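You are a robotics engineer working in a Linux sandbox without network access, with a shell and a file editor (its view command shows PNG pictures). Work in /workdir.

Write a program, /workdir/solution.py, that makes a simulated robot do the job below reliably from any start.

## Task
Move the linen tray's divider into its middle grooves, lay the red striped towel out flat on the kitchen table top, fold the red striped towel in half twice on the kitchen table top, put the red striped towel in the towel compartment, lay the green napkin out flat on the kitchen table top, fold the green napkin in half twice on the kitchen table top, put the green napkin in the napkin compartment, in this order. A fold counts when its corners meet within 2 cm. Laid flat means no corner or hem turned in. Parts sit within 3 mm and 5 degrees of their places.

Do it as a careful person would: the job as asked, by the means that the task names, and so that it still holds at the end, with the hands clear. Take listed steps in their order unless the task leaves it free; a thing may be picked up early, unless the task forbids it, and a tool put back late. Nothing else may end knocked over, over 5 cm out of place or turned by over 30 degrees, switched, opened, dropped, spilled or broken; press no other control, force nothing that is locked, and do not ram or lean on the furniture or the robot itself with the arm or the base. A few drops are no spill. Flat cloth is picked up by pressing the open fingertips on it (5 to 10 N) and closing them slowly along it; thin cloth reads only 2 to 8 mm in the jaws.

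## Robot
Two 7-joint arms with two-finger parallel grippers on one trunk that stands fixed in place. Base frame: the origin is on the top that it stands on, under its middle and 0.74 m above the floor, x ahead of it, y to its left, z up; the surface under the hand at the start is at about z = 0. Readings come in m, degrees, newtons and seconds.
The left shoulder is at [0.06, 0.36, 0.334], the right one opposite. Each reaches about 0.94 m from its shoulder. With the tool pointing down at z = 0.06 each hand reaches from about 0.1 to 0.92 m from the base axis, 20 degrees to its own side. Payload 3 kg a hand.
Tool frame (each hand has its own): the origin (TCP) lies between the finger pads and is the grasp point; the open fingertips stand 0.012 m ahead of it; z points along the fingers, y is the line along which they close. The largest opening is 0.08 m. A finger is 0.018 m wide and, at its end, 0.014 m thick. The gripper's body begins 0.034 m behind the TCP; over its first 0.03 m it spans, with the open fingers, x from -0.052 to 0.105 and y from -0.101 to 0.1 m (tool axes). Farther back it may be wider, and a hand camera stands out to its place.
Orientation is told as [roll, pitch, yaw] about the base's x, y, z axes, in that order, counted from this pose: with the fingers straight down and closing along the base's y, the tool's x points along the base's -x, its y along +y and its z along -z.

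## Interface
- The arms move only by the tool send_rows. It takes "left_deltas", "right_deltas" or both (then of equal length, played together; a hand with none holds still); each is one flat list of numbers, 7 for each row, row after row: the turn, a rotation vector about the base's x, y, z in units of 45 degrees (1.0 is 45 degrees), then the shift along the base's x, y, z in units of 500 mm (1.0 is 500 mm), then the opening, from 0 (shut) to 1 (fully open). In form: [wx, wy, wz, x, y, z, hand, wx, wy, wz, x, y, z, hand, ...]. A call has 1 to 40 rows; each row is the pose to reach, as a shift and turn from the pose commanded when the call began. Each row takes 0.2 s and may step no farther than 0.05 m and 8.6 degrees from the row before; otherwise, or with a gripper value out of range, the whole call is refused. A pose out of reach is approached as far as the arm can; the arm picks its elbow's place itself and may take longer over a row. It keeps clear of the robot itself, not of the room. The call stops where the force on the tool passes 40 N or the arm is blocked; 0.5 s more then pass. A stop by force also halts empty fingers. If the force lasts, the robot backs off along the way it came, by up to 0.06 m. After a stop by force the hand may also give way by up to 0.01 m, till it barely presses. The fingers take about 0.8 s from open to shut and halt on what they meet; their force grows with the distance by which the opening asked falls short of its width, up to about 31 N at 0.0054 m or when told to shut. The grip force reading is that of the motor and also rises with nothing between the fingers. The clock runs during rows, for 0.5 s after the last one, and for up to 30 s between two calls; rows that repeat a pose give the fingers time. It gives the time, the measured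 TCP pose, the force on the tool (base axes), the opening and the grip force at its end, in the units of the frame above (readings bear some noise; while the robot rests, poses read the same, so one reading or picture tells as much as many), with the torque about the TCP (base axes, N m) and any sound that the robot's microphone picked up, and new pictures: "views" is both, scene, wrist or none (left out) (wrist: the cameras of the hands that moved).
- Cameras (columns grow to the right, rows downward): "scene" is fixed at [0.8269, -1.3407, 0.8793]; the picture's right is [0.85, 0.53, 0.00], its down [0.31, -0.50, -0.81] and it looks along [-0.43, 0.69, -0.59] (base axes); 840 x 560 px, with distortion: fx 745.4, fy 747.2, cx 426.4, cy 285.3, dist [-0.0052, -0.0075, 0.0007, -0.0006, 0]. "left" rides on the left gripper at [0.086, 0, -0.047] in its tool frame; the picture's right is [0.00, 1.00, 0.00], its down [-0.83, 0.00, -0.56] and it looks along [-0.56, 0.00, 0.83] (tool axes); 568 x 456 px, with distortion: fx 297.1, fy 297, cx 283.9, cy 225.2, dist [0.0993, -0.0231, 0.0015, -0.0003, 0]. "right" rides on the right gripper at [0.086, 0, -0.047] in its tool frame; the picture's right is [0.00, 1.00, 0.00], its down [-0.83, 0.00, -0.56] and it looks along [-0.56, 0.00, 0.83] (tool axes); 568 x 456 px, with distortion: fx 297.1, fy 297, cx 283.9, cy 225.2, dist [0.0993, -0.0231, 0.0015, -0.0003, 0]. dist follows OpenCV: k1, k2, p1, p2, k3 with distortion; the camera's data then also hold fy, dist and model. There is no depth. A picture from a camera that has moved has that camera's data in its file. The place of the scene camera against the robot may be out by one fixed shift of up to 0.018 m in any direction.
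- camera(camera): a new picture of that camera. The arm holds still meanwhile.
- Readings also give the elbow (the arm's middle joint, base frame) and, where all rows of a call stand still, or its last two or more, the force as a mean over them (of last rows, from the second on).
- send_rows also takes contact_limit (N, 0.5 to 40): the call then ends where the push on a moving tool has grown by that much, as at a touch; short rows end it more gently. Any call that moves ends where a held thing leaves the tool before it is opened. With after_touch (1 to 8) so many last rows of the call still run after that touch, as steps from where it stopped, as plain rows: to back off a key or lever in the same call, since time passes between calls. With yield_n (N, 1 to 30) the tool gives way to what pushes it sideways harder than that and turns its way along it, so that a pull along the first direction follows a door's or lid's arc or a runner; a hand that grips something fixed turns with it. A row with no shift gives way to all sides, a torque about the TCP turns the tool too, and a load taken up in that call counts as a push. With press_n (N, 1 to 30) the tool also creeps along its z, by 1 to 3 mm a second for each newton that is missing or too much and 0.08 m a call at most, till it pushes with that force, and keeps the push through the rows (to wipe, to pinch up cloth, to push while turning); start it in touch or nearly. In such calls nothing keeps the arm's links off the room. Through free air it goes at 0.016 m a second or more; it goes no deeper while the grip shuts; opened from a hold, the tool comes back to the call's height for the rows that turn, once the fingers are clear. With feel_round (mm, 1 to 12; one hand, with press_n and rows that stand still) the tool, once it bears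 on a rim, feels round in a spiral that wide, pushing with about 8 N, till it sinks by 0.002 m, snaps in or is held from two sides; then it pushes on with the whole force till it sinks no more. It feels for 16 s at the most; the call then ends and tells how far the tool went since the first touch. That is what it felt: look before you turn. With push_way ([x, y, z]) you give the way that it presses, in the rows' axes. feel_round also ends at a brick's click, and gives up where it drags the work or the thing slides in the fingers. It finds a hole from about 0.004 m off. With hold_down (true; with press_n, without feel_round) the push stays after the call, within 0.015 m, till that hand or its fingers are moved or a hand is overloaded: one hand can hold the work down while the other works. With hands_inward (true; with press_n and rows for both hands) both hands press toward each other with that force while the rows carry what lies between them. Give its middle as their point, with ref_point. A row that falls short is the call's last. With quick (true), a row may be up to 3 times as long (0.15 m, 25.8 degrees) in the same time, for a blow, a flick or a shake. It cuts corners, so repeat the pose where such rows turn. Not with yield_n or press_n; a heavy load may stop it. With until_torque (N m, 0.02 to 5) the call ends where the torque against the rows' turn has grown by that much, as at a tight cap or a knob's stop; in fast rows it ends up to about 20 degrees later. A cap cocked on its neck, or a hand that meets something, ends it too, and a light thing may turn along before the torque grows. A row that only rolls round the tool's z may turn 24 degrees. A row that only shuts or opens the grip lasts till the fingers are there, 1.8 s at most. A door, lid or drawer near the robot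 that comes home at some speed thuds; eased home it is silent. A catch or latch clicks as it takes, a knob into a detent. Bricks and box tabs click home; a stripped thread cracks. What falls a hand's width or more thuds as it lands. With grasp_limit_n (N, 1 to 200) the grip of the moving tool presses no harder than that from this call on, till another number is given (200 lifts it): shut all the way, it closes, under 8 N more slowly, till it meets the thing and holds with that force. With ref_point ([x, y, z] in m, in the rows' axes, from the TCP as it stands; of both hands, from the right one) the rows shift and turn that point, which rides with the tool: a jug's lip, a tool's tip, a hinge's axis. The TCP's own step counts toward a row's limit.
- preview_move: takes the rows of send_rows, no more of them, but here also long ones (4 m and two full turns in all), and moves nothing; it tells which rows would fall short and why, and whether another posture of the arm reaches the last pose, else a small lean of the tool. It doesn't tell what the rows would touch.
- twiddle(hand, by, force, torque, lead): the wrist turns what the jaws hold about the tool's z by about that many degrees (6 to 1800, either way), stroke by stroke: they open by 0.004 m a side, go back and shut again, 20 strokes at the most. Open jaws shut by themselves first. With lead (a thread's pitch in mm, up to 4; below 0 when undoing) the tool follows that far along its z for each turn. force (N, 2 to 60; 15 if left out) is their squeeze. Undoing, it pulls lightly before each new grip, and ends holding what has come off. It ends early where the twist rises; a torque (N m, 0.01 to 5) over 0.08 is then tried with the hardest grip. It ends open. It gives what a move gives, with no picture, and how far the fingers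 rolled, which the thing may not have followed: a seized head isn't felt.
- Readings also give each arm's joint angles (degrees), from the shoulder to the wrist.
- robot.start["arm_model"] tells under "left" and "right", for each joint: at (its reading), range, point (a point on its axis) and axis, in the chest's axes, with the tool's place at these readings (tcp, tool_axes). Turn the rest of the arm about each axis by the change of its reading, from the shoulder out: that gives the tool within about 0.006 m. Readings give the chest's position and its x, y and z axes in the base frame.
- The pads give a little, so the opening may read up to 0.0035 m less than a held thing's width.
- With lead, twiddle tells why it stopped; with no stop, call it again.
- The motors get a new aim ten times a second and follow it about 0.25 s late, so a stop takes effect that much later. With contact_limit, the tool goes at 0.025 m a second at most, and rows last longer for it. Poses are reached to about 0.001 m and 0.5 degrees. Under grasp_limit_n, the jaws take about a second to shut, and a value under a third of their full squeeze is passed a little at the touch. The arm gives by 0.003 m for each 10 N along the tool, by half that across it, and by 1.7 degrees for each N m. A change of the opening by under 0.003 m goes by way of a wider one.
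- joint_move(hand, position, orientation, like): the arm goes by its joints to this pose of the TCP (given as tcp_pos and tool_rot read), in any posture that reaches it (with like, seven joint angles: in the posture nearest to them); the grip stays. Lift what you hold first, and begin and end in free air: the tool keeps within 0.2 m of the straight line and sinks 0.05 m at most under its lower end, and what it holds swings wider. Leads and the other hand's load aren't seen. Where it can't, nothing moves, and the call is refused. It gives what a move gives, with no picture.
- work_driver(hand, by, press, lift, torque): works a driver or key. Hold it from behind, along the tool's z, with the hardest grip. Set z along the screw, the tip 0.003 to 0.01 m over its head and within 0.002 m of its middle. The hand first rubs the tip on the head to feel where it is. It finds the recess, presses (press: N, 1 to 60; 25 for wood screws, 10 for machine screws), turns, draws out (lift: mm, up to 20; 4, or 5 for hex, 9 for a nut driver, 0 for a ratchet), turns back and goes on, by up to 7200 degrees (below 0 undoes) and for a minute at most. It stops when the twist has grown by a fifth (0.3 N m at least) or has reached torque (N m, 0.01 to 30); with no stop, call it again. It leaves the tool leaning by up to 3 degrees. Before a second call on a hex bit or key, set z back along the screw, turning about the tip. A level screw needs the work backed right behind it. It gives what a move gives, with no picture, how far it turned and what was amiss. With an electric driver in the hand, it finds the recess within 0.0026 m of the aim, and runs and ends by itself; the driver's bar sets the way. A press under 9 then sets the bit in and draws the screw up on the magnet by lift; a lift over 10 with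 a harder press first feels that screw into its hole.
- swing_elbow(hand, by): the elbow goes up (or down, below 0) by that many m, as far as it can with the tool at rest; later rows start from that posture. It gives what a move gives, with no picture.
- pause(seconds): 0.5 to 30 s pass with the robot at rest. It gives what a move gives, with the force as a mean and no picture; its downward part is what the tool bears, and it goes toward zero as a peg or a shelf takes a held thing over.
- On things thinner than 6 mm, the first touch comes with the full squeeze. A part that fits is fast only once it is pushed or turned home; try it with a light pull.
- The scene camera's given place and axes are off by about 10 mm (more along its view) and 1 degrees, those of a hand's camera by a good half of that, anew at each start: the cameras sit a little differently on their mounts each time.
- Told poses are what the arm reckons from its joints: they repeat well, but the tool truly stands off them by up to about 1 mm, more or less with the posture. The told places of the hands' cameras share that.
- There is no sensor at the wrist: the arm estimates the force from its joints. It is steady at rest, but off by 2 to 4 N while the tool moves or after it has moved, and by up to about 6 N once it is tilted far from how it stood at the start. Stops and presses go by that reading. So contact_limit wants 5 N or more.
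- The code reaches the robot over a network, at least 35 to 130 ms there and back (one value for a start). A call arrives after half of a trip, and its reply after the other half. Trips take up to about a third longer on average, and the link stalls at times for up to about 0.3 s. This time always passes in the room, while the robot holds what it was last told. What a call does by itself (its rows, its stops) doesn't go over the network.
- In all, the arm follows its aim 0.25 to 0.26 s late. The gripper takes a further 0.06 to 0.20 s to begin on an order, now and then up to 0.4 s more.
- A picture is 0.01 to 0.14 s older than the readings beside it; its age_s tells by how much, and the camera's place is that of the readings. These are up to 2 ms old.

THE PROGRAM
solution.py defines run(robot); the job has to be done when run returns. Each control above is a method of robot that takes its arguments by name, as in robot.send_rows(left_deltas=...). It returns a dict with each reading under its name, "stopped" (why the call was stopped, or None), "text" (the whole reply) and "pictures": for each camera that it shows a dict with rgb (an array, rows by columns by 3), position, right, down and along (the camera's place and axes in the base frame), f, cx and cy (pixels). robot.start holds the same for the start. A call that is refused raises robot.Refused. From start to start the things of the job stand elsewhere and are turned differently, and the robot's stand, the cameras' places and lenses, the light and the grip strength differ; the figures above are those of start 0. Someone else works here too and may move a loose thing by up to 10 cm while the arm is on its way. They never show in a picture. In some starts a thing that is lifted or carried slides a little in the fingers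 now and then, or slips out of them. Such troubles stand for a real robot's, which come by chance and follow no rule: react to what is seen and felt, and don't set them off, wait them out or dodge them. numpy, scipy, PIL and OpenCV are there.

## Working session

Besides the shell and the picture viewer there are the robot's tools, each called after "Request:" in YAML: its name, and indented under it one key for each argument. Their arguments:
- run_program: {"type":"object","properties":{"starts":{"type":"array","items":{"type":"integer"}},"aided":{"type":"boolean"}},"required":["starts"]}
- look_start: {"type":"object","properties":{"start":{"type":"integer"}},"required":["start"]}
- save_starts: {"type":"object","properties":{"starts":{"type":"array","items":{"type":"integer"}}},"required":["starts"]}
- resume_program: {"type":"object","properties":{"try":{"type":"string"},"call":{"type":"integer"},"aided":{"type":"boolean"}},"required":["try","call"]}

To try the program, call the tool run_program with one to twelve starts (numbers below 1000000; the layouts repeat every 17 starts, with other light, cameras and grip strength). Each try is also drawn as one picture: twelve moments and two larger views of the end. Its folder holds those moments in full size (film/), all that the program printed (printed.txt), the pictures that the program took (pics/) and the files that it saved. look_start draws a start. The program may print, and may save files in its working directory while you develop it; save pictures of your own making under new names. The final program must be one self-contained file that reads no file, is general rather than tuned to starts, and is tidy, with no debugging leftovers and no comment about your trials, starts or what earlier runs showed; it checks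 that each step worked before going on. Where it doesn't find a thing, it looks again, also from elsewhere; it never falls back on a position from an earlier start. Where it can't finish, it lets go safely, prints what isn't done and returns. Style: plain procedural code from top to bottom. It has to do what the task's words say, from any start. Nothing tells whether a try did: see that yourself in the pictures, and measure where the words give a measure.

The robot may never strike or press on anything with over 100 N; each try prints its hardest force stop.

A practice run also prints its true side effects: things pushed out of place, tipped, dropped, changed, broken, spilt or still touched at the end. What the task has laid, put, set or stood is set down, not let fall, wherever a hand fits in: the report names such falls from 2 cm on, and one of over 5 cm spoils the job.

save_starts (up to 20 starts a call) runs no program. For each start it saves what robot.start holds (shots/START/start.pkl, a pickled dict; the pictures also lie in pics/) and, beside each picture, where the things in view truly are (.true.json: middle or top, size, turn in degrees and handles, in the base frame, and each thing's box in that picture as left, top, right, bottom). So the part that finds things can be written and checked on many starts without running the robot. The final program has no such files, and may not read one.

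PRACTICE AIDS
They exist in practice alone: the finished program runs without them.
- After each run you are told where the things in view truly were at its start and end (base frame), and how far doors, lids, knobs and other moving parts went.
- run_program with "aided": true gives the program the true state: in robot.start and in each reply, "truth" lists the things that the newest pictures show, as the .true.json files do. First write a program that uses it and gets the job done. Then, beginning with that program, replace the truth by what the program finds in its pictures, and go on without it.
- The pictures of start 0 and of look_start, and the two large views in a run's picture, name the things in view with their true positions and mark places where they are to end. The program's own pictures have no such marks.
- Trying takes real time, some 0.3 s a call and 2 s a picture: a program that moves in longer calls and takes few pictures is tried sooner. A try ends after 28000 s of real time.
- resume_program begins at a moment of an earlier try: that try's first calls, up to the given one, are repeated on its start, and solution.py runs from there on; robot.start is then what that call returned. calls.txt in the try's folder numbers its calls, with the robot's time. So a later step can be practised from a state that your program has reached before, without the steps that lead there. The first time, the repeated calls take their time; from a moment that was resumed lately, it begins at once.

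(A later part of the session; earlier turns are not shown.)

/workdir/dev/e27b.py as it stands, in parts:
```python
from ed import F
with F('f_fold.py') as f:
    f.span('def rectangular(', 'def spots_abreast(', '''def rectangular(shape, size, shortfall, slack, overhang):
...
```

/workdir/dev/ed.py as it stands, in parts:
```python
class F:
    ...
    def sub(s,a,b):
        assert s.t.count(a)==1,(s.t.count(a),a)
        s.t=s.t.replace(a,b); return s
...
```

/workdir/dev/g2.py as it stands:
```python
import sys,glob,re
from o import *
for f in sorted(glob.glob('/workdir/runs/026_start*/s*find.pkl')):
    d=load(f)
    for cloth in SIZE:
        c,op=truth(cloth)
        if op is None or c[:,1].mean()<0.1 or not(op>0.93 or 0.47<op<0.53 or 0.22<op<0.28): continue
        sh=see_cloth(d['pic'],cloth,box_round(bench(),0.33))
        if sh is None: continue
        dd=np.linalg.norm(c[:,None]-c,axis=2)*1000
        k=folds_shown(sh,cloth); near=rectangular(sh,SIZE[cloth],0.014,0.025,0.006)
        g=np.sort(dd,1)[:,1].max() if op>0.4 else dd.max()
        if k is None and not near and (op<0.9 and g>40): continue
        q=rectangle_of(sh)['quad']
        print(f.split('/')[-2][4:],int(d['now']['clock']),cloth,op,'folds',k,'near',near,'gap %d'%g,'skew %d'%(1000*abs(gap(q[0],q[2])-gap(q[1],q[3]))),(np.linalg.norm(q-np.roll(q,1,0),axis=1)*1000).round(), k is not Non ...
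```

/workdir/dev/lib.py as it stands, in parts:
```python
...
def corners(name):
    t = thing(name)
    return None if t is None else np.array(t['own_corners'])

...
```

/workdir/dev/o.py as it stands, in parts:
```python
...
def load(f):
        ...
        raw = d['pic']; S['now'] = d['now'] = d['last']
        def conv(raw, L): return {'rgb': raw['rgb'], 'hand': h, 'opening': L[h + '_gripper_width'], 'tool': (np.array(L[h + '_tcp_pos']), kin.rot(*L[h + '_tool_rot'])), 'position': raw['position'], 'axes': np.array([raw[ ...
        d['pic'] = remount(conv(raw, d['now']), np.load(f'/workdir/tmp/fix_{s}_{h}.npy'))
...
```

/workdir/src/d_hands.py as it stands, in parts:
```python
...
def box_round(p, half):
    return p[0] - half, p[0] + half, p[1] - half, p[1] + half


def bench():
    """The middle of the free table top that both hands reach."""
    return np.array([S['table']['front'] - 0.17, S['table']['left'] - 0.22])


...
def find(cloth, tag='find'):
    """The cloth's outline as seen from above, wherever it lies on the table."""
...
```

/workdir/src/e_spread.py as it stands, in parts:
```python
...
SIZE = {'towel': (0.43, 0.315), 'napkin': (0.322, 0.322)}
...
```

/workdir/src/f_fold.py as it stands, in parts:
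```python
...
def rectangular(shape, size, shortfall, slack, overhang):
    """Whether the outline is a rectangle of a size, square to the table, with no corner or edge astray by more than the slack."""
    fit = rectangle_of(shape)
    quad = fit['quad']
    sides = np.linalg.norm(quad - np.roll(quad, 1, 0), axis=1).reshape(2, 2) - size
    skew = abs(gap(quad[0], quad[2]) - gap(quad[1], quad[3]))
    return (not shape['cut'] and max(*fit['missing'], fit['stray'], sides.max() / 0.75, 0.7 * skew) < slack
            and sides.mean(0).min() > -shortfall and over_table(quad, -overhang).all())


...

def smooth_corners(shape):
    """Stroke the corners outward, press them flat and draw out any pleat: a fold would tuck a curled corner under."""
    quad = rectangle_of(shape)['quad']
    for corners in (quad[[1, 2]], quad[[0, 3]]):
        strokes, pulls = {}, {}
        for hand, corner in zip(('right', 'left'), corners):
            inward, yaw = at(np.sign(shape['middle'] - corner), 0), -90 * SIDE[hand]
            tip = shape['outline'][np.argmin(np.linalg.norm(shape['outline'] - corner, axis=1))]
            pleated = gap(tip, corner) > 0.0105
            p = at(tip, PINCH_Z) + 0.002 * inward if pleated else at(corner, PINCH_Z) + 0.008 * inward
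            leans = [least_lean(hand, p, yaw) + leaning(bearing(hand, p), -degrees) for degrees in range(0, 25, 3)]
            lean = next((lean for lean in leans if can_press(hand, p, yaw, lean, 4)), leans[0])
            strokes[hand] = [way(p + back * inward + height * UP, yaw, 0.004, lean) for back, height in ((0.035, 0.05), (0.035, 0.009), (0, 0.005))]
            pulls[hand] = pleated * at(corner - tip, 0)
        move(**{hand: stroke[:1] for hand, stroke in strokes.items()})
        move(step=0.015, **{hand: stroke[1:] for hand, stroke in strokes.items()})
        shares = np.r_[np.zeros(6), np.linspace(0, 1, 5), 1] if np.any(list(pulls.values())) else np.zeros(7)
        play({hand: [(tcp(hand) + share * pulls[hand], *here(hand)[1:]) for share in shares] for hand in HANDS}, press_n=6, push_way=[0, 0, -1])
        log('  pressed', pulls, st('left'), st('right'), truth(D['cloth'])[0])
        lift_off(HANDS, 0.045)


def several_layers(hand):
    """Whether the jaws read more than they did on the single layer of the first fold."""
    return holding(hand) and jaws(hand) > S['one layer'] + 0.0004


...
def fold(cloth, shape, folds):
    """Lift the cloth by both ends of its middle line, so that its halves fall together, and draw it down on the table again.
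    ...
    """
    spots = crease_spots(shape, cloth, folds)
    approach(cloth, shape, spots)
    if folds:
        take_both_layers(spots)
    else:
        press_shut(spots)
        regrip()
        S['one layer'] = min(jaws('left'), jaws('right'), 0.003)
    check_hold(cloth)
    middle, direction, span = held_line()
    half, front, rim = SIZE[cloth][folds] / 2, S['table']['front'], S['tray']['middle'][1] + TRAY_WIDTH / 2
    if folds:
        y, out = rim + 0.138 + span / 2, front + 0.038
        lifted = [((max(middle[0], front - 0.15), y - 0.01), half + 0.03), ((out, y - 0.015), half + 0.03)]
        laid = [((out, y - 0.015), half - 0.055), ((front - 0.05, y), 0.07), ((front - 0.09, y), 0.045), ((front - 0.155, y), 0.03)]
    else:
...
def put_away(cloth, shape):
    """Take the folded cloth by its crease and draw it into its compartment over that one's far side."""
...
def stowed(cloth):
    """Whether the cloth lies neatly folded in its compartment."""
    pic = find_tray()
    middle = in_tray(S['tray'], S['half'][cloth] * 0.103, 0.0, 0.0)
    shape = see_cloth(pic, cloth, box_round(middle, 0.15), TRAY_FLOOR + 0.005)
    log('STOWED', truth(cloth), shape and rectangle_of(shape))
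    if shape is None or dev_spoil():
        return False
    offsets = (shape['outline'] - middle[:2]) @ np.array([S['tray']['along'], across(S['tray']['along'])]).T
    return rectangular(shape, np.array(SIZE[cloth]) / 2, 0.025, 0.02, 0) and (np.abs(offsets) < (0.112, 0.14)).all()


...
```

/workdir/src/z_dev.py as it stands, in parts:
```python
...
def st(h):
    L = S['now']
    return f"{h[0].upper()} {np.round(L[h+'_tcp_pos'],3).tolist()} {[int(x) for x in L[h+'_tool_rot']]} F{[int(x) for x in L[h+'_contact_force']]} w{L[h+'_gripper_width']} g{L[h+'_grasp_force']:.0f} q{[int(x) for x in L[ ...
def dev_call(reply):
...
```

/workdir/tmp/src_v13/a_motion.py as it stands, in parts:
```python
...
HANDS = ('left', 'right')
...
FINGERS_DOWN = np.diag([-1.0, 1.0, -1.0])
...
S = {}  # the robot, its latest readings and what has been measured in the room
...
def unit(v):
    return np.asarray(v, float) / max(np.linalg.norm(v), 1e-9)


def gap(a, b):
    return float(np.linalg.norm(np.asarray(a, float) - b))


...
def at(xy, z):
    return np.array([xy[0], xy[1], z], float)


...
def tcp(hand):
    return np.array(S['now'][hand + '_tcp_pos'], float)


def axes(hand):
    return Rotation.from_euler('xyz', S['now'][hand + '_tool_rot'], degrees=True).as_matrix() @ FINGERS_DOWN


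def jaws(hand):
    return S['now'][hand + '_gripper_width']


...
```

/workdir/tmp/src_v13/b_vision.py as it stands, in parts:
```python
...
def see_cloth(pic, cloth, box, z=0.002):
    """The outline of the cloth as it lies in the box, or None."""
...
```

```bash
cd /workdir/dev; cat > e27c.py <<'E'
from ed import F
with F('f_fold.py') as f:
    f.sub("sides.max() / 0.75, 0.7 * skew) < slack", "sides.max() / 0.75, -sides.min(), 0.7 * skew) < slack")
    f.sub('def smooth_corners(shape):', 'def smooth_corners(cloth, shape):')
    f.sub('smooth_corners(shape)\n', 'smooth_corners(cloth, shape)\n')
    f.sub('''        strokes, pulls = {}, {}
''', '''        strokes, pulls, slack = {}, {}, SIZE[cloth][0] - gap(*corners)
''')
    f.sub('''            pulls[hand] = pleated * at(corner - tip, 0)
''', '''            pulls[hand] = at(pleated * (corner - tip) + (slack > 0.007) * slack / 2 * unit(corner - corners.mean(0)), 0)
''')
    f.sub("np.array(SIZE[cloth]) / 2, 0.025, 0.02, 0)", "np.array(SIZE[cloth]) / 2, 0.025, 0.025, 0)")
E
PYTHONPATH=. python e27c.py && cd .. && ./build.sh; cd dev; python g2.py | grep -v 'folds [12]' | cut -c1-100; cat > mock.py <<'E'
# dry run of the new steps against an ideal robot
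from o import *
import copy
class R:
    Refused=type('Refused',(Exception,),{})
    def send_rows(s,**k):
        out={'stopped':None,'text':'','clock':S['now']['clock']+1}
        for h in HANDS:
            if h+'_deltas' in k:
                r=np.array(k[h+'_deltas']).reshape(-1,7); assert 1<=len(r)<=40
                st_=np.diff(np.r_[np.zeros((1,7)),r],axis=0); assert np.linalg.norm(st_[:,3:6],axis=1).max()*0.5<=0.05, 'step'
                T=[Rotation.from_rotvec(x[:3]*45,degrees=True) for x in np.r_[np.zeros((1,7)),r]]
                assert max(np.degrees((b*a.inv()).magnitude()) for a,b in zip(T,T[1:]))<=8.6,'turn'
                out[h+'_tcp_pos']=(tcp(h)+r[-1,3:6]*0.5).tolist()
                out[h+'_tool_rot']=Rotation.from_matrix(T[-1].as_matrix()@axes(h)@FINGERS_DOWN).as_euler('xyz',degrees=True).tolist()
                out[h+'_gripper_width']=max(r[-1,6]*0.08,next(W)if h=='right' and r[-1,6]==0 and jaws(h)>0.007 else jaws(h) if jaws(h)<0.007 else 0.003); out[h+'_grasp_force']=30
        return out
    def pause(s,**k): return {'stopped':None,'text':''}
    swing_elbow=joint_move=pause
import itertools
picture=lambda *a:None
g=globals()
import o
for name,val in dict(picture=lambda *a:None,still_there=lambda *a:True,find_tray=lambda:None,dev_call=lambda r:None).items(): setattr(o,name,val)
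for f,cloth,step in (('10:167','towel','smooth'),('3:536','napkin','smooth'),('9:209','napkin',0),('5:520','napkin',1),('5:562','napkin',2),('0:321','towel',1),('0:370','towel',2)):
    k,t=map(int,f.split(':')); fs=sorted(glob.glob(f'/workdir/runs/026_start{k}/s*find.pkl')); cs=[pickle.load(open(x,'rb'))['now']['clock'] for x in fs]
    d=load(fs[int(np.argmin(np.abs(np.array(cs)-t)))]); S['robot']=R(); S['one layer']=0.002; W=itertools.chain([0.002,0.002],itertools.repeat(0.004))
    sh=see_cloth(d['pic'],cloth,box_round(bench(),0.33)); c0=S['now']['clock']
    if step=='smooth': smooth_corners(cloth,sh)
    elif step==2: put_away(cloth,sh)
    else: fold(cloth,sh,step)
    print(f,step,'calls',S['now']['clock']-c0)
E
python mock.py
```

```text
1828 solution.py
start0 264 towel 1.0 folds 0 near True gap 314 skew 5 [429. 318. 433. 315.] True
start10 167 towel 0.97 folds None near True gap 305 skew 5 [419. 316. 435. 304.] False
start10 223 towel 0.52 folds None near False gap 30 skew 24 [209. 321. 219. 314.] False
start10 583 napkin 0.95 folds None near True gap 307 skew 5 [310. 322. 322. 312.] False
start11 244 napkin 0.99 folds None near True gap 319 skew 4 [310. 321. 322. 324.] False
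start2 352 towel 1.0 folds 0 near True gap 316 skew 4 [428. 315. 432. 318.] True
start3 536 napkin 0.98 folds None near True gap 321 skew 7 [319. 319. 322. 327.] False
start3 592 napkin 0.98 folds None near True gap 323 skew 5 [318. 326. 322. 324.] False
start4 212 towel 1.0 folds 0 near True gap 315 skew 0 [430. 317. 434. 317.] True
start5 307 napkin 0.99 folds None near True gap 319 skew 8 [313. 323. 321. 323.] False
start5 367 napkin 0.99 folds None near True gap 319 skew 4 [315. 323. 320. 322.] False
start5 466 napkin 1.0 folds 0 near True gap 322 skew 2 [324. 327. 317. 320.] True
start6 253 towel 0.99 folds 0 near True gap 314 skew 4 [432. 315. 430. 314.] True
start7 357 napkin 0.99 folds None near True gap 313 skew 6 [321. 326. 322. 322.] False
start7 411 napkin 0.99 folds 0 near True gap 319 skew 12 [320. 322. 319. 322.] True
start7 466 napkin 0.52 folds None near False gap 12 skew 4 [161. 334. 162. 327.] False
start7 529 napkin 0.51 folds None near False gap 17 skew 2 [326. 161. 329. 168.] False
start7 543 napkin 0.51 folds None near False gap 17 skew 2 [326. 162. 328. 167.] False
start8 201 towel 0.97 folds None near True gap 315 skew 8 [414. 317. 433. 313.] False
start8 263 towel 0.52 folds None near False gap 21 skew 13 [213. 325. 214. 312.] False
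start8 299 towel 0.48 folds None near False gap 25 skew 7 [210. 326. 223. 279.] False
start8 510 towel 1.0 folds 0 near True gap 309 skew 3 [430. 318. 432. 317.] True
start9 209 napkin 1.0 folds 0 near True gap 322 skew 2 [320. 325. 320. 323.] True
start9 262 napkin 0.51 folds None near False gap 23 skew 2 [161. 332. 158. 328.] False
start9 494 napkin 0.99 folds 0 near True gap 319 skew 5 [317. 324. 319. 320.] True
10:167 smooth calls 8.0
3:536 smooth calls 8.0
9:209 0 calls 11.0
5:520 1 calls 30.0
5:562 2 calls 24.0
0:321 1 calls 30.0
0:370 2 calls 24.0
```

```bash
cd /workdir/dev; cat > e27d.py <<'E'
from ed import F
with F('f_fold.py') as f:
    f.sub("S['one layer'] = min(jaws('left'), jaws('right'), 0.003)", "S['one layer'] = min(jaws('right'), jaws('left') + 0.0003) + (0.001 if cloth == 'towel' else 0.0004)")
    f.sub("jaws(hand) > S['one layer'] + 0.0004", "jaws(hand) > S['one layer']")
    f.sub('"""Whether the jaws read more than they did on the single layer of the first fold."""', '"""Whether the jaws read clearly more than they did on the single layer of the first fold."""')
E
PYTHONPATH=. python e27d.py && cd .. && ./build.sh; cp -r src tmp/src_v14; cd dev; python mock.py | wc -l
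```

```text
1828 solution.py
7
```

Request:
run_program:
  starts: [0,1,3,6,7,10,11,12,13,14,15,16]
  aided: true

```text
start 0: the program ran to its end; ended at 740 s after 371 calls; force stops 0; side effects: none; picture: runs/027_start0/film.png
truly, at the start (base frame, m): tray divider middle [0.243, -0.097, 0.045], turned 90.0 degrees; red striped towel middle [0.242, -0.696, 0.016], its own corners [[0.243, -0.768, 0.003], [0.321, -0.677, 0.001], [0.282, -0.594, 0.01], [0.106, -0.653, 0.002]], 27% lying open; towel compartment top [0.457, -0.097, 0.006], turned 90.0 degrees; green napkin middle [0.517, -0.743, 0.021], its own corners [[0.494, -0.744, 0.001], [0.532, -0.615, 0.001], [0.465, -0.693, 0.001], [0.52, -0.891, 0.002]], 24% lying open; napkin compartment top [0.249, -0.097, 0.006], turned 90.0 degrees; linen tray middle [0.353, -0.097, 0.028], turned 90.0 degrees
truly, at the end (base frame, m): tray divider middle [0.353, -0.097, 0.045], turned 90.0 degrees; red striped towel middle [0.455, -0.103, 0.01], its own corners [[0.528, -0.205, 0.007], [0.53, -0.207, 0.015], [0.529, -0.206, 0.022], [0.522, -0.207, 0.007]], 26% lying open; towel compartment top [0.457, -0.097, 0.006], turned 90.0 degrees; green napkin middle [0.434, 0.312, 0.001], its own corners [[0.274, 0.152, 0.001], [0.276, 0.472, 0.014], [0.597, 0.469, 0.001], [0.577, 0.171, 0.019]], 99% lying open; napkin compartment top [0.249, -0.097, 0.006], turned 90.0 degrees
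Laying the towel out.
Laying the towel out.
That did not work: the towel slipped out
Laying the towel out.
Laying the towel out.
Laying the towel out.
Smoothing the towel.
Folding the towel: fold 1.
Folding the towel: fold 2.
Putting the towel away.
Laying the napkin out.
Laying the napkin out.
Laying the napkin out.
Stopped: too many tries with the napkin
Not done: the napkin.

start 1: the program ran to its end; ended at 748 s after 373 calls; force stops 2, the hardest at 40 N; side effects: green napkin is still touched; picture: runs/027_start1/film.png
truly, at the start (base frame, m): tray divider middle [0.243, -0.097, 0.045], turned 90.0 degrees; red striped towel middle [0.225, -0.643, 0.02], its own corners [[0.232, -0.697, 0.001], [0.302, -0.623, 0.001], [0.263, -0.549, 0.004], [0.102, -0.661, 0.001]], 26% lying open; towel compartment top [0.457, -0.097, 0.006], turned 90.0 degrees; green napkin middle [0.451, -0.733, 0.02], its own corners [[0.429, -0.718, 0.001], [0.467, -0.613, 0.001], [0.404, -0.693, 0.011], [0.468, -0.877, 0.001]], 18% lying open; napkin compartment top [0.249, -0.097, 0.006], turned 90.0 degrees; linen tray middle [0.353, -0.097, 0.028], turned 90.0 degrees
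truly, at the end (base frame, m): tray divider middle [0.353, -0.097, 0.045], turned 90.0 degrees; red striped towel middle [0.225, -0.643, 0.02], its own corners [[0.232, -0.697, 0.001], [0.302, -0.623, 0.001], [0.263, -0.549, 0.004], [0.102, -0.661, 0.001]], 26% lying open; kitchen table top top [0.198, -0.182, 0.0], turned 90.0 degrees; towel compartment top [0.457, -0.097, 0.006], turned 90.0 degrees; green napkin middle [0.655, 0.268, 0.053], its own corners [[0.628, 0.049, 0.109], [0.639, 0.266, -0.059], [0.686, 0.5, 0.083], [0.632, 0.259, -0.065]], 14% lying open; linen tray middle [0.353, -0.097, 0.028], turned 90.0 degrees
Laying the napkin out.
Laying the napkin out.
Laying the napkin out.
Laying the napkin out.
Laying the napkin out.
Smoothing the napkin.
Folding the napkin: fold 1.
Folding the napkin: fold 2.
Laying the napkin out.
Laying the napkin out.

start 3: the program ran to its end; ended at 730 s after 369 calls; force stops 1, the hardest at 40 N; side effects: none; picture: runs/027_start3/film.png
truly, at the start (base frame, m): tray divider middle [0.243, -0.097, 0.045], turned 90.0 degrees; red striped towel middle [0.198, -0.708, 0.018], its own corners [[0.206, -0.763, 0.001], [0.273, -0.662, 0.001], [0.196, -0.601, 0.001], [0.033, -0.769, 0.002]], 30% lying open; towel compartment top [0.457, -0.097, 0.006], turned 90.0 degrees; green napkin middle [0.507, -0.746, 0.018], its own corners [[0.48, -0.727, 0.001], [0.501, -0.607, 0.001], [0.464, -0.699, 0.024], [0.555, -0.888, 0.003]], 21% lying open; napkin compartment top [0.249, -0.097, 0.006], turned 90.0 degrees; linen tray middle [0.353, -0.097, 0.028], turned 90.0 degrees
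truly, at the end (base frame, m): tray divider middle [0.354, -0.097, 0.045], turned 90.0 degrees; red striped towel middle [0.441, 0.296, 0.001], its own corners [[0.286, 0.087, 0.015], [0.581, 0.103, 0.026], [0.599, 0.51, 0.007], [0.289, 0.511, 0.005]], 100% lying open; towel compartment top [0.458, -0.097, 0.006], turned 90.0 degrees; green napkin middle [0.259, -0.068, 0.009], its own corners [[0.33, -0.153, 0.008], [0.333, -0.143, 0.016], [0.335, -0.145, 0.017], [0.328, -0.151, 0.007]], 26% lying open; napkin compartment top [0.25, -0.097, 0.006], turned 90.0 degrees
Laying the napkin out.
Laying the napkin out.
Laying the napkin out.
Smoothing the napkin.
Folding the napkin: fold 1.
Folding the napkin: fold 2.
Putting the napkin away.
Laying the towel out.
Laying the towel out.
Laying the towel out.
Laying the towel out.
Stopped: too many tries with the towel
Not done: the towel.

start 6: the program ran to its end; ended at 733 s after 358 calls; force stops 3, the hardest at 40 N; side effects: none; picture: runs/027_start6/film.png
truly, at the start (base frame, m): tray divider middle [0.243, -0.097, 0.045], turned 90.0 degrees; red striped towel middle [0.222, -0.716, 0.016], its own corners [[0.248, -0.799, 0.001], [0.307, -0.679, 0.001], [0.227, -0.609, 0.007], [0.049, -0.738, 0.003]], 30% lying open; towel compartment top [0.457, -0.097, 0.006], turned 90.0 degrees; green napkin middle [0.451, -0.733, 0.02], its own corners [[0.429, -0.718, 0.001], [0.467, -0.613, 0.001], [0.404, -0.693, 0.011], [0.468, -0.877, 0.001]], 18% lying open; napkin compartment top [0.249, -0.097, 0.006], turned 90.0 degrees; linen tray middle [0.353, -0.097, 0.028], turned 90.0 degrees
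truly, at the end (base frame, m): tray divider middle [0.353, -0.098, 0.045], turned 90.0 degrees; red striped towel middle [0.427, 0.295, 0.001], its own corners [[0.281, 0.077, 0.02], [0.583, 0.087, 0.009], [0.578, 0.515, 0.001], [0.275, 0.496, 0.018]], 98% lying open; towel compartment top [0.456, -0.097, 0.006], turned 90.0 degrees; green napkin middle [0.451, -0.733, 0.02], its own corners [[0.429, -0.718, 0.001], [0.467, -0.613, 0.001], [0.404, -0.693, 0.011], [0.468, -0.877, 0.001]], 18% lying open; napkin compartment top [0.248, -0.097, 0.006], turned 90.0 degrees
Laying the towel out.
Laying the towel out.
Laying the towel out.
That did not work: a pinch missed
Laying the towel out.
Laying the towel out.
Laying the towel out.
Smoothing the towel.
Folding the towel: fold 1.
Folding the towel: fold 2.
Laying the towel out.
Laying the towel out.
Stopped: too many tries with the towel
Not done: the towel, the napkin.

start 7: the program ran to its end; ended at 735 s after 372 calls; force stops 0; side effects: none; picture: runs/027_start7/film.png
truly, at the start (base frame, m): tray divider middle [0.243, -0.097, 0.045], turned 90.0 degrees; red striped towel middle [0.181, -0.701, 0.018], its own corners [[0.2, -0.785, 0.004], [0.24, -0.661, 0.001], [0.173, -0.59, 0.003], [0.014, -0.75, 0.001]], 30% lying open; towel compartment top [0.457, -0.097, 0.006], turned 90.0 degrees; green napkin middle [0.481, -0.708, 0.024], its own corners [[0.439, -0.716, 0.001], [0.438, -0.601, 0.001], [0.449, -0.694, 0.057], [0.508, -0.817, 0.001]], 17% lying open; napkin compartment top [0.249, -0.097, 0.006], turned 90.0 degrees; linen tray middle [0.353, -0.097, 0.028], turned 90.0 degrees
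truly, at the end (base frame, m): tray divider middle [0.355, -0.097, 0.045], turned 90.0 degrees; red striped towel middle [0.181, -0.701, 0.018], its own corners [[0.2, -0.785, 0.004], [0.24, -0.661, 0.001], [0.173, -0.59, 0.003], [0.014, -0.75, 0.001]], 30% lying open; kitchen table top top [0.198, -0.182, 0.0], turned 90.0 degrees; towel compartment top [0.459, -0.096, 0.006], turned 90.0 degrees; green napkin middle [0.256, -0.069, 0.009], its own corners [[0.331, -0.15, 0.019], [0.312, -0.13, 0.009], [0.324, -0.154, 0.009], [0.324, -0.138, 0.027]], 26% lying open; napkin compartment top [0.251, -0.097, 0.006], turned 90.0 degrees
Laying the napkin out.
Laying the napkin out.
Laying the napkin out.
Laying the napkin out.
Laying the napkin out.
Laying the napkin out.
Laying the napkin out.
Smoothing the napkin.
Folding the napkin: fold 1.
That did not work: stopped in row 23 (left hand): the arm was blocked (arm near the other arm); the commanded pose is now the measured one
Folding the napkin: fold 1.
Folding the napkin: fold 2.
Putting the napkin away.
Stopped: too many tries with the towel
Not done: the towel.

start 10: the program ran to its end; ended at 746 s after 397 calls; force stops 6, the hardest at 40 N; side effects: green napkin is still touched; picture: runs/027_start10/film.png
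truly, at the start (base frame, m): tray divider middle [0.243, -0.097, 0.045], turned 90.0 degrees; red striped towel middle [0.195, -0.642, 0.02], its own corners [[0.23, -0.735, 0.008], [0.247, -0.613, 0.001], [0.199, -0.528, 0.002], [0.029, -0.683, 0.002]], 30% lying open; towel compartment top [0.457, -0.097, 0.006], turned 90.0 degrees; green napkin middle [0.489, -0.682, 0.028], its own corners [[0.454, -0.665, 0.001], [0.514, -0.572, 0.001], [0.465, -0.617, 0.025], [0.543, -0.79, 0.006]], 17% lying open; napkin compartment top [0.249, -0.097, 0.006], turned 90.0 degrees; linen tray middle [0.353, -0.097, 0.028], turned 90.0 degrees
truly, at the end (base frame, m): tray divider middle [0.355, -0.096, 0.045], turned 90.0 degrees; red striped towel middle [0.454, -0.102, 0.01], its own corners [[0.531, -0.205, 0.009], [0.53, -0.206, 0.008], [0.524, -0.209, 0.008], [0.53, -0.205, 0.013]], 27% lying open; kitchen table top top [0.198, -0.182, 0.0], turned 90.0 degrees; towel compartment top [0.458, -0.097, 0.006], turned 90.0 degrees; green napkin middle [0.256, -0.073, 0.01], its own corners [[0.332, -0.152, 0.018], [0.278, -0.145, 0.026], [0.325, -0.159, 0.007], [0.332, -0.152, 0.013]], 25% lying open; napkin compartment top [0.25, -0.097, 0.006], turned 90.0 degrees; linen tray middle [0.354, -0.097, 0.028], turned 90.0 degrees
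Laying the towel out.
Smoothing the towel.
Folding the towel: fold 1.
Folding the towel: fold 2.
Putting the towel away.
Laying the napkin out.
Laying the napkin out.
Laying the napkin out.
Smoothing the napkin.
Folding the napkin: fold 1.
Folding the napkin: fold 2.
Putting the napkin away.

start 11: the program ran to its end; ended at 745 s after 387 calls; force stops 0; side effects: none; picture: runs/027_start11/film.png
truly, at the start (base frame, m): tray divider middle [0.243, -0.097, 0.045], turned 90.0 degrees; red striped towel middle [0.253, -0.695, 0.019], its own corners [[0.273, -0.785, 0.011], [0.331, -0.656, 0.001], [0.264, -0.584, 0.001], [0.13, -0.721, 0.015]], 28% lying open; towel compartment top [0.457, -0.097, 0.006], turned 90.0 degrees; green napkin middle [0.451, -0.733, 0.02], its own corners [[0.429, -0.718, 0.001], [0.467, -0.613, 0.001], [0.404, -0.693, 0.011], [0.468, -0.877, 0.001]], 18% lying open; napkin compartment top [0.249, -0.097, 0.006], turned 90.0 degrees; linen tray middle [0.353, -0.097, 0.028], turned 90.0 degrees
truly, at the end (base frame, m): tray divider middle [0.353, -0.097, 0.045], turned 90.0 degrees; red striped towel middle [0.253, -0.695, 0.019], its own corners [[0.273, -0.785, 0.011], [0.331, -0.656, 0.001], [0.264, -0.584, 0.001], [0.13, -0.721, 0.015]], 28% lying open; kitchen table top top [0.198, -0.182, 0.0], turned 90.0 degrees; towel compartment top [0.457, -0.097, 0.006], turned 90.0 degrees; green napkin middle [0.379, 0.276, 0.005], its own corners [[0.433, 0.473, 0.001], [0.566, 0.277, 0.004], [0.32, 0.073, 0.006], [0.38, 0.188, 0.007]], 62% lying open; napkin compartment top [0.249, -0.097, 0.006], turned 90.0 degrees
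Laying the napkin out.
Laying the napkin out.
Laying the napkin out.
That did not work: out of reach
Laying the napkin out.
Laying the napkin out.
Laying the napkin out.
Smoothing the napkin.
Folding the napkin: fold 1.
Laying the napkin out.
Laying the napkin out.
Stopped: too many tries with the napkin

start 12: the program ran to its end; ended at 745 s after 366 calls; force stops 0; side effects: none; picture: runs/027_start12/film.png
truly, at the start (base frame, m): tray divider middle [0.243, -0.097, 0.045], turned 90.0 degrees; red striped towel middle [0.158, -0.699, 0.02], its own corners [[0.164, -0.791, 0.001], [0.216, -0.682, 0.002], [0.209, -0.582, 0.001], [0.056, -0.74, 0.018]], 21% lying open; towel compartment top [0.457, -0.097, 0.006], turned 90.0 degrees; green napkin middle [0.477, -0.712, 0.028], its own corners [[0.445, -0.703, 0.001], [0.521, -0.611, 0.001], [0.467, -0.635, 0.018], [0.506, -0.817, 0.003]], 16% lying open; napkin compartment top [0.249, -0.097, 0.006], turned 90.0 degrees; linen tray middle [0.353, -0.097, 0.028], turned 90.0 degrees
truly, at the end (base frame, m): tray divider middle [0.354, -0.096, 0.045], turned 90.0 degrees; red striped towel middle [0.158, -0.699, 0.02], its own corners [[0.164, -0.791, 0.001], [0.216, -0.682, 0.002], [0.209, -0.582, 0.001], [0.056, -0.74, 0.018]], 21% lying open; kitchen table top top [0.198, -0.182, 0.0], turned 90.0 degrees; towel compartment top [0.457, -0.097, 0.006], turned 90.0 degrees; green napkin middle [0.522, 0.314, -0.01], its own corners [[0.382, 0.148, 0.001], [0.379, 0.456, 0.001], [0.619, 0.471, -0.077], [0.624, 0.163, -0.072]], 73% lying open; napkin compartment top [0.249, -0.097, 0.006], turned 90.0 degrees; linen tray middle [0.353, -0.097, 0.028], turned 90.0 degrees
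Laying the napkin out.
Laying the napkin out.
Laying the napkin out.
Smoothing the napkin.
Folding the napkin: fold 1.
Laying the napkin out.
Laying the napkin out.
Laying the napkin out.
Laying the napkin out.
Laying the napkin out.
Smoothing the napkin.
Folding the napkin: fold 1.
Laying the napkin out.

start 13: the program ran to its end; ended at 746 s after 378 calls; force stops 8, the hardest at 40 N; side effects: green napkin is still touched; picture: runs/027_start13/film.png
truly, at the start (base frame, m): tray divider middle [0.243, -0.097, 0.045], turned 90.0 degrees; red striped towel middle [0.166, -0.728, 0.02], its own corners [[0.193, -0.829, 0.007], [0.229, -0.71, 0.001], [0.214, -0.597, 0.001], [-0.004, -0.727, 0.001]], 31% lying open; towel compartment top [0.457, -0.097, 0.006], turned 90.0 degrees; green napkin middle [0.509, -0.753, 0.019], its own corners [[0.48, -0.737, 0.001], [0.51, -0.616, 0.001], [0.46, -0.719, 0.001], [0.534, -0.893, 0.001]], 26% lying open; napkin compartment top [0.249, -0.097, 0.006], turned 90.0 degrees; linen tray middle [0.353, -0.097, 0.028], turned 90.0 degrees
truly, at the end (base frame, m): tray divider middle [0.353, -0.097, 0.045], turned 90.0 degrees; red striped towel middle [0.166, -0.728, 0.02], its own corners [[0.193, -0.829, 0.007], [0.229, -0.71, 0.001], [0.214, -0.597, 0.001], [-0.004, -0.727, 0.001]], 31% lying open; kitchen table top top [0.198, -0.182, 0.0], turned 90.0 degrees; towel compartment top [0.457, -0.097, 0.006], turned 90.0 degrees; green napkin middle [0.46, 0.233, 0.014], its own corners [[0.4, 0.122, 0.003], [0.422, 0.381, 0.016], [0.475, 0.33, 0.001], [0.453, 0.229, 0.02]], 29% lying open; napkin compartment top [0.249, -0.097, 0.006], turned 90.0 degrees; linen tray middle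 [0.353, -0.097, 0.028], turned 90.0 degrees
Laying the napkin out.
Smoothing the napkin.
Folding the napkin: fold 1.
Folding the napkin: fold 2.
Putting the napkin away.
That did not work: stopped in row 3 (left hand): the arm was blocked (upper arm on something outside); the commanded pose is now the measured one
Setting down again: stopped in row 3 (left hand): the arm was blocked (upper arm on something outside); the commanded pose is now the measured one
Laying the napkin out.
Laying the napkin out.
Laying the napkin out.
Laying the napkin out.
Laying the napkin out.
Laying the napkin out.
That did not work: stopped in row 11 (left hand): the held thing left the tool; the commanded pose is now the measured one
Laying the napkin out.

start 14: the program ran to its end; ended at 82 s after 44 calls; force stops 0; side effects: none; picture: runs/027_start14/film.png
truly, at the start (base frame, m): tray divider middle [0.243, -0.097, 0.045], turned 90.0 degrees; red striped towel middle [0.229, -0.708, 0.019], its own corners [[0.245, -0.783, 0.003], [0.282, -0.679, 0.001], [0.243, -0.59, 0.013], [0.078, -0.747, 0.001]], 26% lying open; towel compartment top [0.457, -0.097, 0.006], turned 90.0 degrees; green napkin middle [0.485, -0.74, 0.017], its own corners [[0.461, -0.726, 0.001], [0.511, -0.619, 0.001], [0.439, -0.685, 0.013], [0.51, -0.881, 0.001]], 25% lying open; napkin compartment top [0.249, -0.097, 0.006], turned 90.0 degrees; linen tray middle [0.353, -0.097, 0.028], turned 90.0 degrees
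truly, at the end (base frame, m): tray divider middle [0.382, 0.196, 0.039], turned 90.0 degrees; red striped towel middle [0.229, -0.708, 0.019], its own corners [[0.245, -0.783, 0.003], [0.282, -0.679, 0.001], [0.243, -0.59, 0.013], [0.078, -0.747, 0.001]], 26% lying open; kitchen table top top [0.198, -0.182, 0.0], turned 90.0 degrees; towel compartment top [0.457, -0.097, 0.006], turned 90.0 degrees; green napkin middle [0.485, -0.74, 0.017], its own corners [[0.461, -0.726, 0.001], [0.511, -0.619, 0.001], [0.439, -0.685, 0.013], [0.51, -0.881, 0.001]], 25% lying open; napkin compartment top [0.249, -0.097, 0.006], turned 90.0 degrees
Stopped: the divider is not in its middle grooves
Not done: the divider, the towel, the napkin.

start 15: the program ran to its end; ended at 745 s after 353 calls; force stops 3, the hardest at 40 N; side effects: none; picture: runs/027_start15/film.png
truly, at the start (base frame, m): tray divider middle [0.243, -0.097, 0.045], turned 90.0 degrees; red striped towel middle [0.23, -0.715, 0.018], its own corners [[0.253, -0.776, 0.001], [0.313, -0.679, 0.001], [0.234, -0.608, 0.008], [0.122, -0.69, 0.001]], 28% lying open; towel compartment top [0.457, -0.097, 0.006], turned 90.0 degrees; green napkin middle [0.451, -0.733, 0.02], its own corners [[0.429, -0.718, 0.001], [0.467, -0.613, 0.001], [0.404, -0.693, 0.011], [0.468, -0.877, 0.001]], 18% lying open; napkin compartment top [0.249, -0.097, 0.006], turned 90.0 degrees; linen tray middle [0.353, -0.097, 0.028], turned 90.0 degrees
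truly, at the end (base frame, m): tray divider middle [0.353, -0.097, 0.045], turned 90.0 degrees; red striped towel middle [0.23, -0.715, 0.018], its own corners [[0.253, -0.776, 0.001], [0.313, -0.679, 0.001], [0.234, -0.608, 0.008], [0.122, -0.69, 0.001]], 28% lying open; kitchen table top top [0.198, -0.182, 0.0], turned 90.0 degrees; towel compartment top [0.457, -0.097, 0.006], turned 90.0 degrees; green napkin middle [0.426, 0.321, 0.002], its own corners [[0.309, 0.476, 0.011], [0.568, 0.481, 0.001], [0.594, 0.166, 0.001], [0.301, 0.181, 0.037]], 86% lying open; napkin compartment top [0.249, -0.097, 0.006], turned 90.0 degrees; linen tray middle [0.353, -0.097, 0.028], turned 90.0 degrees
Laying the napkin out.
Laying the napkin out.
Laying the napkin out.
Smoothing the napkin.
Folding the napkin: fold 1.
Folding the napkin: fold 2.
Putting the napkin away.
That did not work: stopped in row 3 (left hand): the arm was blocked (upper arm on something outside); the commanded pose is now the measured one
Laying the napkin out.
Laying the napkin out.

start 16: the program ran to its end; ended at 745 s after 377 calls; force stops 9, the hardest at 40 N; side effects: red towel is still touched; picture: runs/027_start16/film.png
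truly, at the start (base frame, m): tray divider middle [0.243, -0.097, 0.045], turned 90.0 degrees; red striped towel middle [0.228, -0.671, 0.02], its own corners [[0.231, -0.745, 0.001], [0.315, -0.65, 0.001], [0.254, -0.585, 0.003], [0.086, -0.632, 0.003]], 24% lying open; towel compartment top [0.457, -0.097, 0.006], turned 90.0 degrees; green napkin middle [0.451, -0.733, 0.02], its own corners [[0.429, -0.718, 0.001], [0.467, -0.613, 0.001], [0.404, -0.693, 0.011], [0.468, -0.877, 0.001]], 18% lying open; napkin compartment top [0.249, -0.097, 0.006], turned 90.0 degrees; linen tray middle [0.353, -0.097, 0.028], turned 90.0 degrees
truly, at the end (base frame, m): tray divider middle [0.352, -0.097, 0.045], turned 90.0 degrees; red striped towel middle [0.352, 0.384, 0.007], its own corners [[0.44, 0.219, 0.002], [0.205, 0.17, 0.01], [0.501, 0.42, 0.001], [0.403, 0.625, 0.017]], 51% lying open; towel compartment top [0.456, -0.097, 0.006], turned 90.0 degrees; green napkin middle [0.257, -0.07, 0.009], its own corners [[0.333, -0.147, 0.009], [0.326, -0.153, 0.007], [0.327, -0.153, 0.008], [0.335, -0.147, 0.007]], 27% lying open; napkin compartment top [0.248, -0.097, 0.006], turned 90.0 degrees; linen tray middle [0.352, -0.097, 0.028], turned 90.0 degrees
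Laying the napkin out.
Laying the napkin out.
Laying the napkin out.
Laying the napkin out.
Laying the napkin out.
Smoothing the napkin.
Folding the napkin: fold 1.
Folding the napkin: fold 2.
That did not work: the fingers did not get both layers
Folding the napkin: fold 2.
Putting the napkin away.
Laying the towel out.
Laying the towel out.
```

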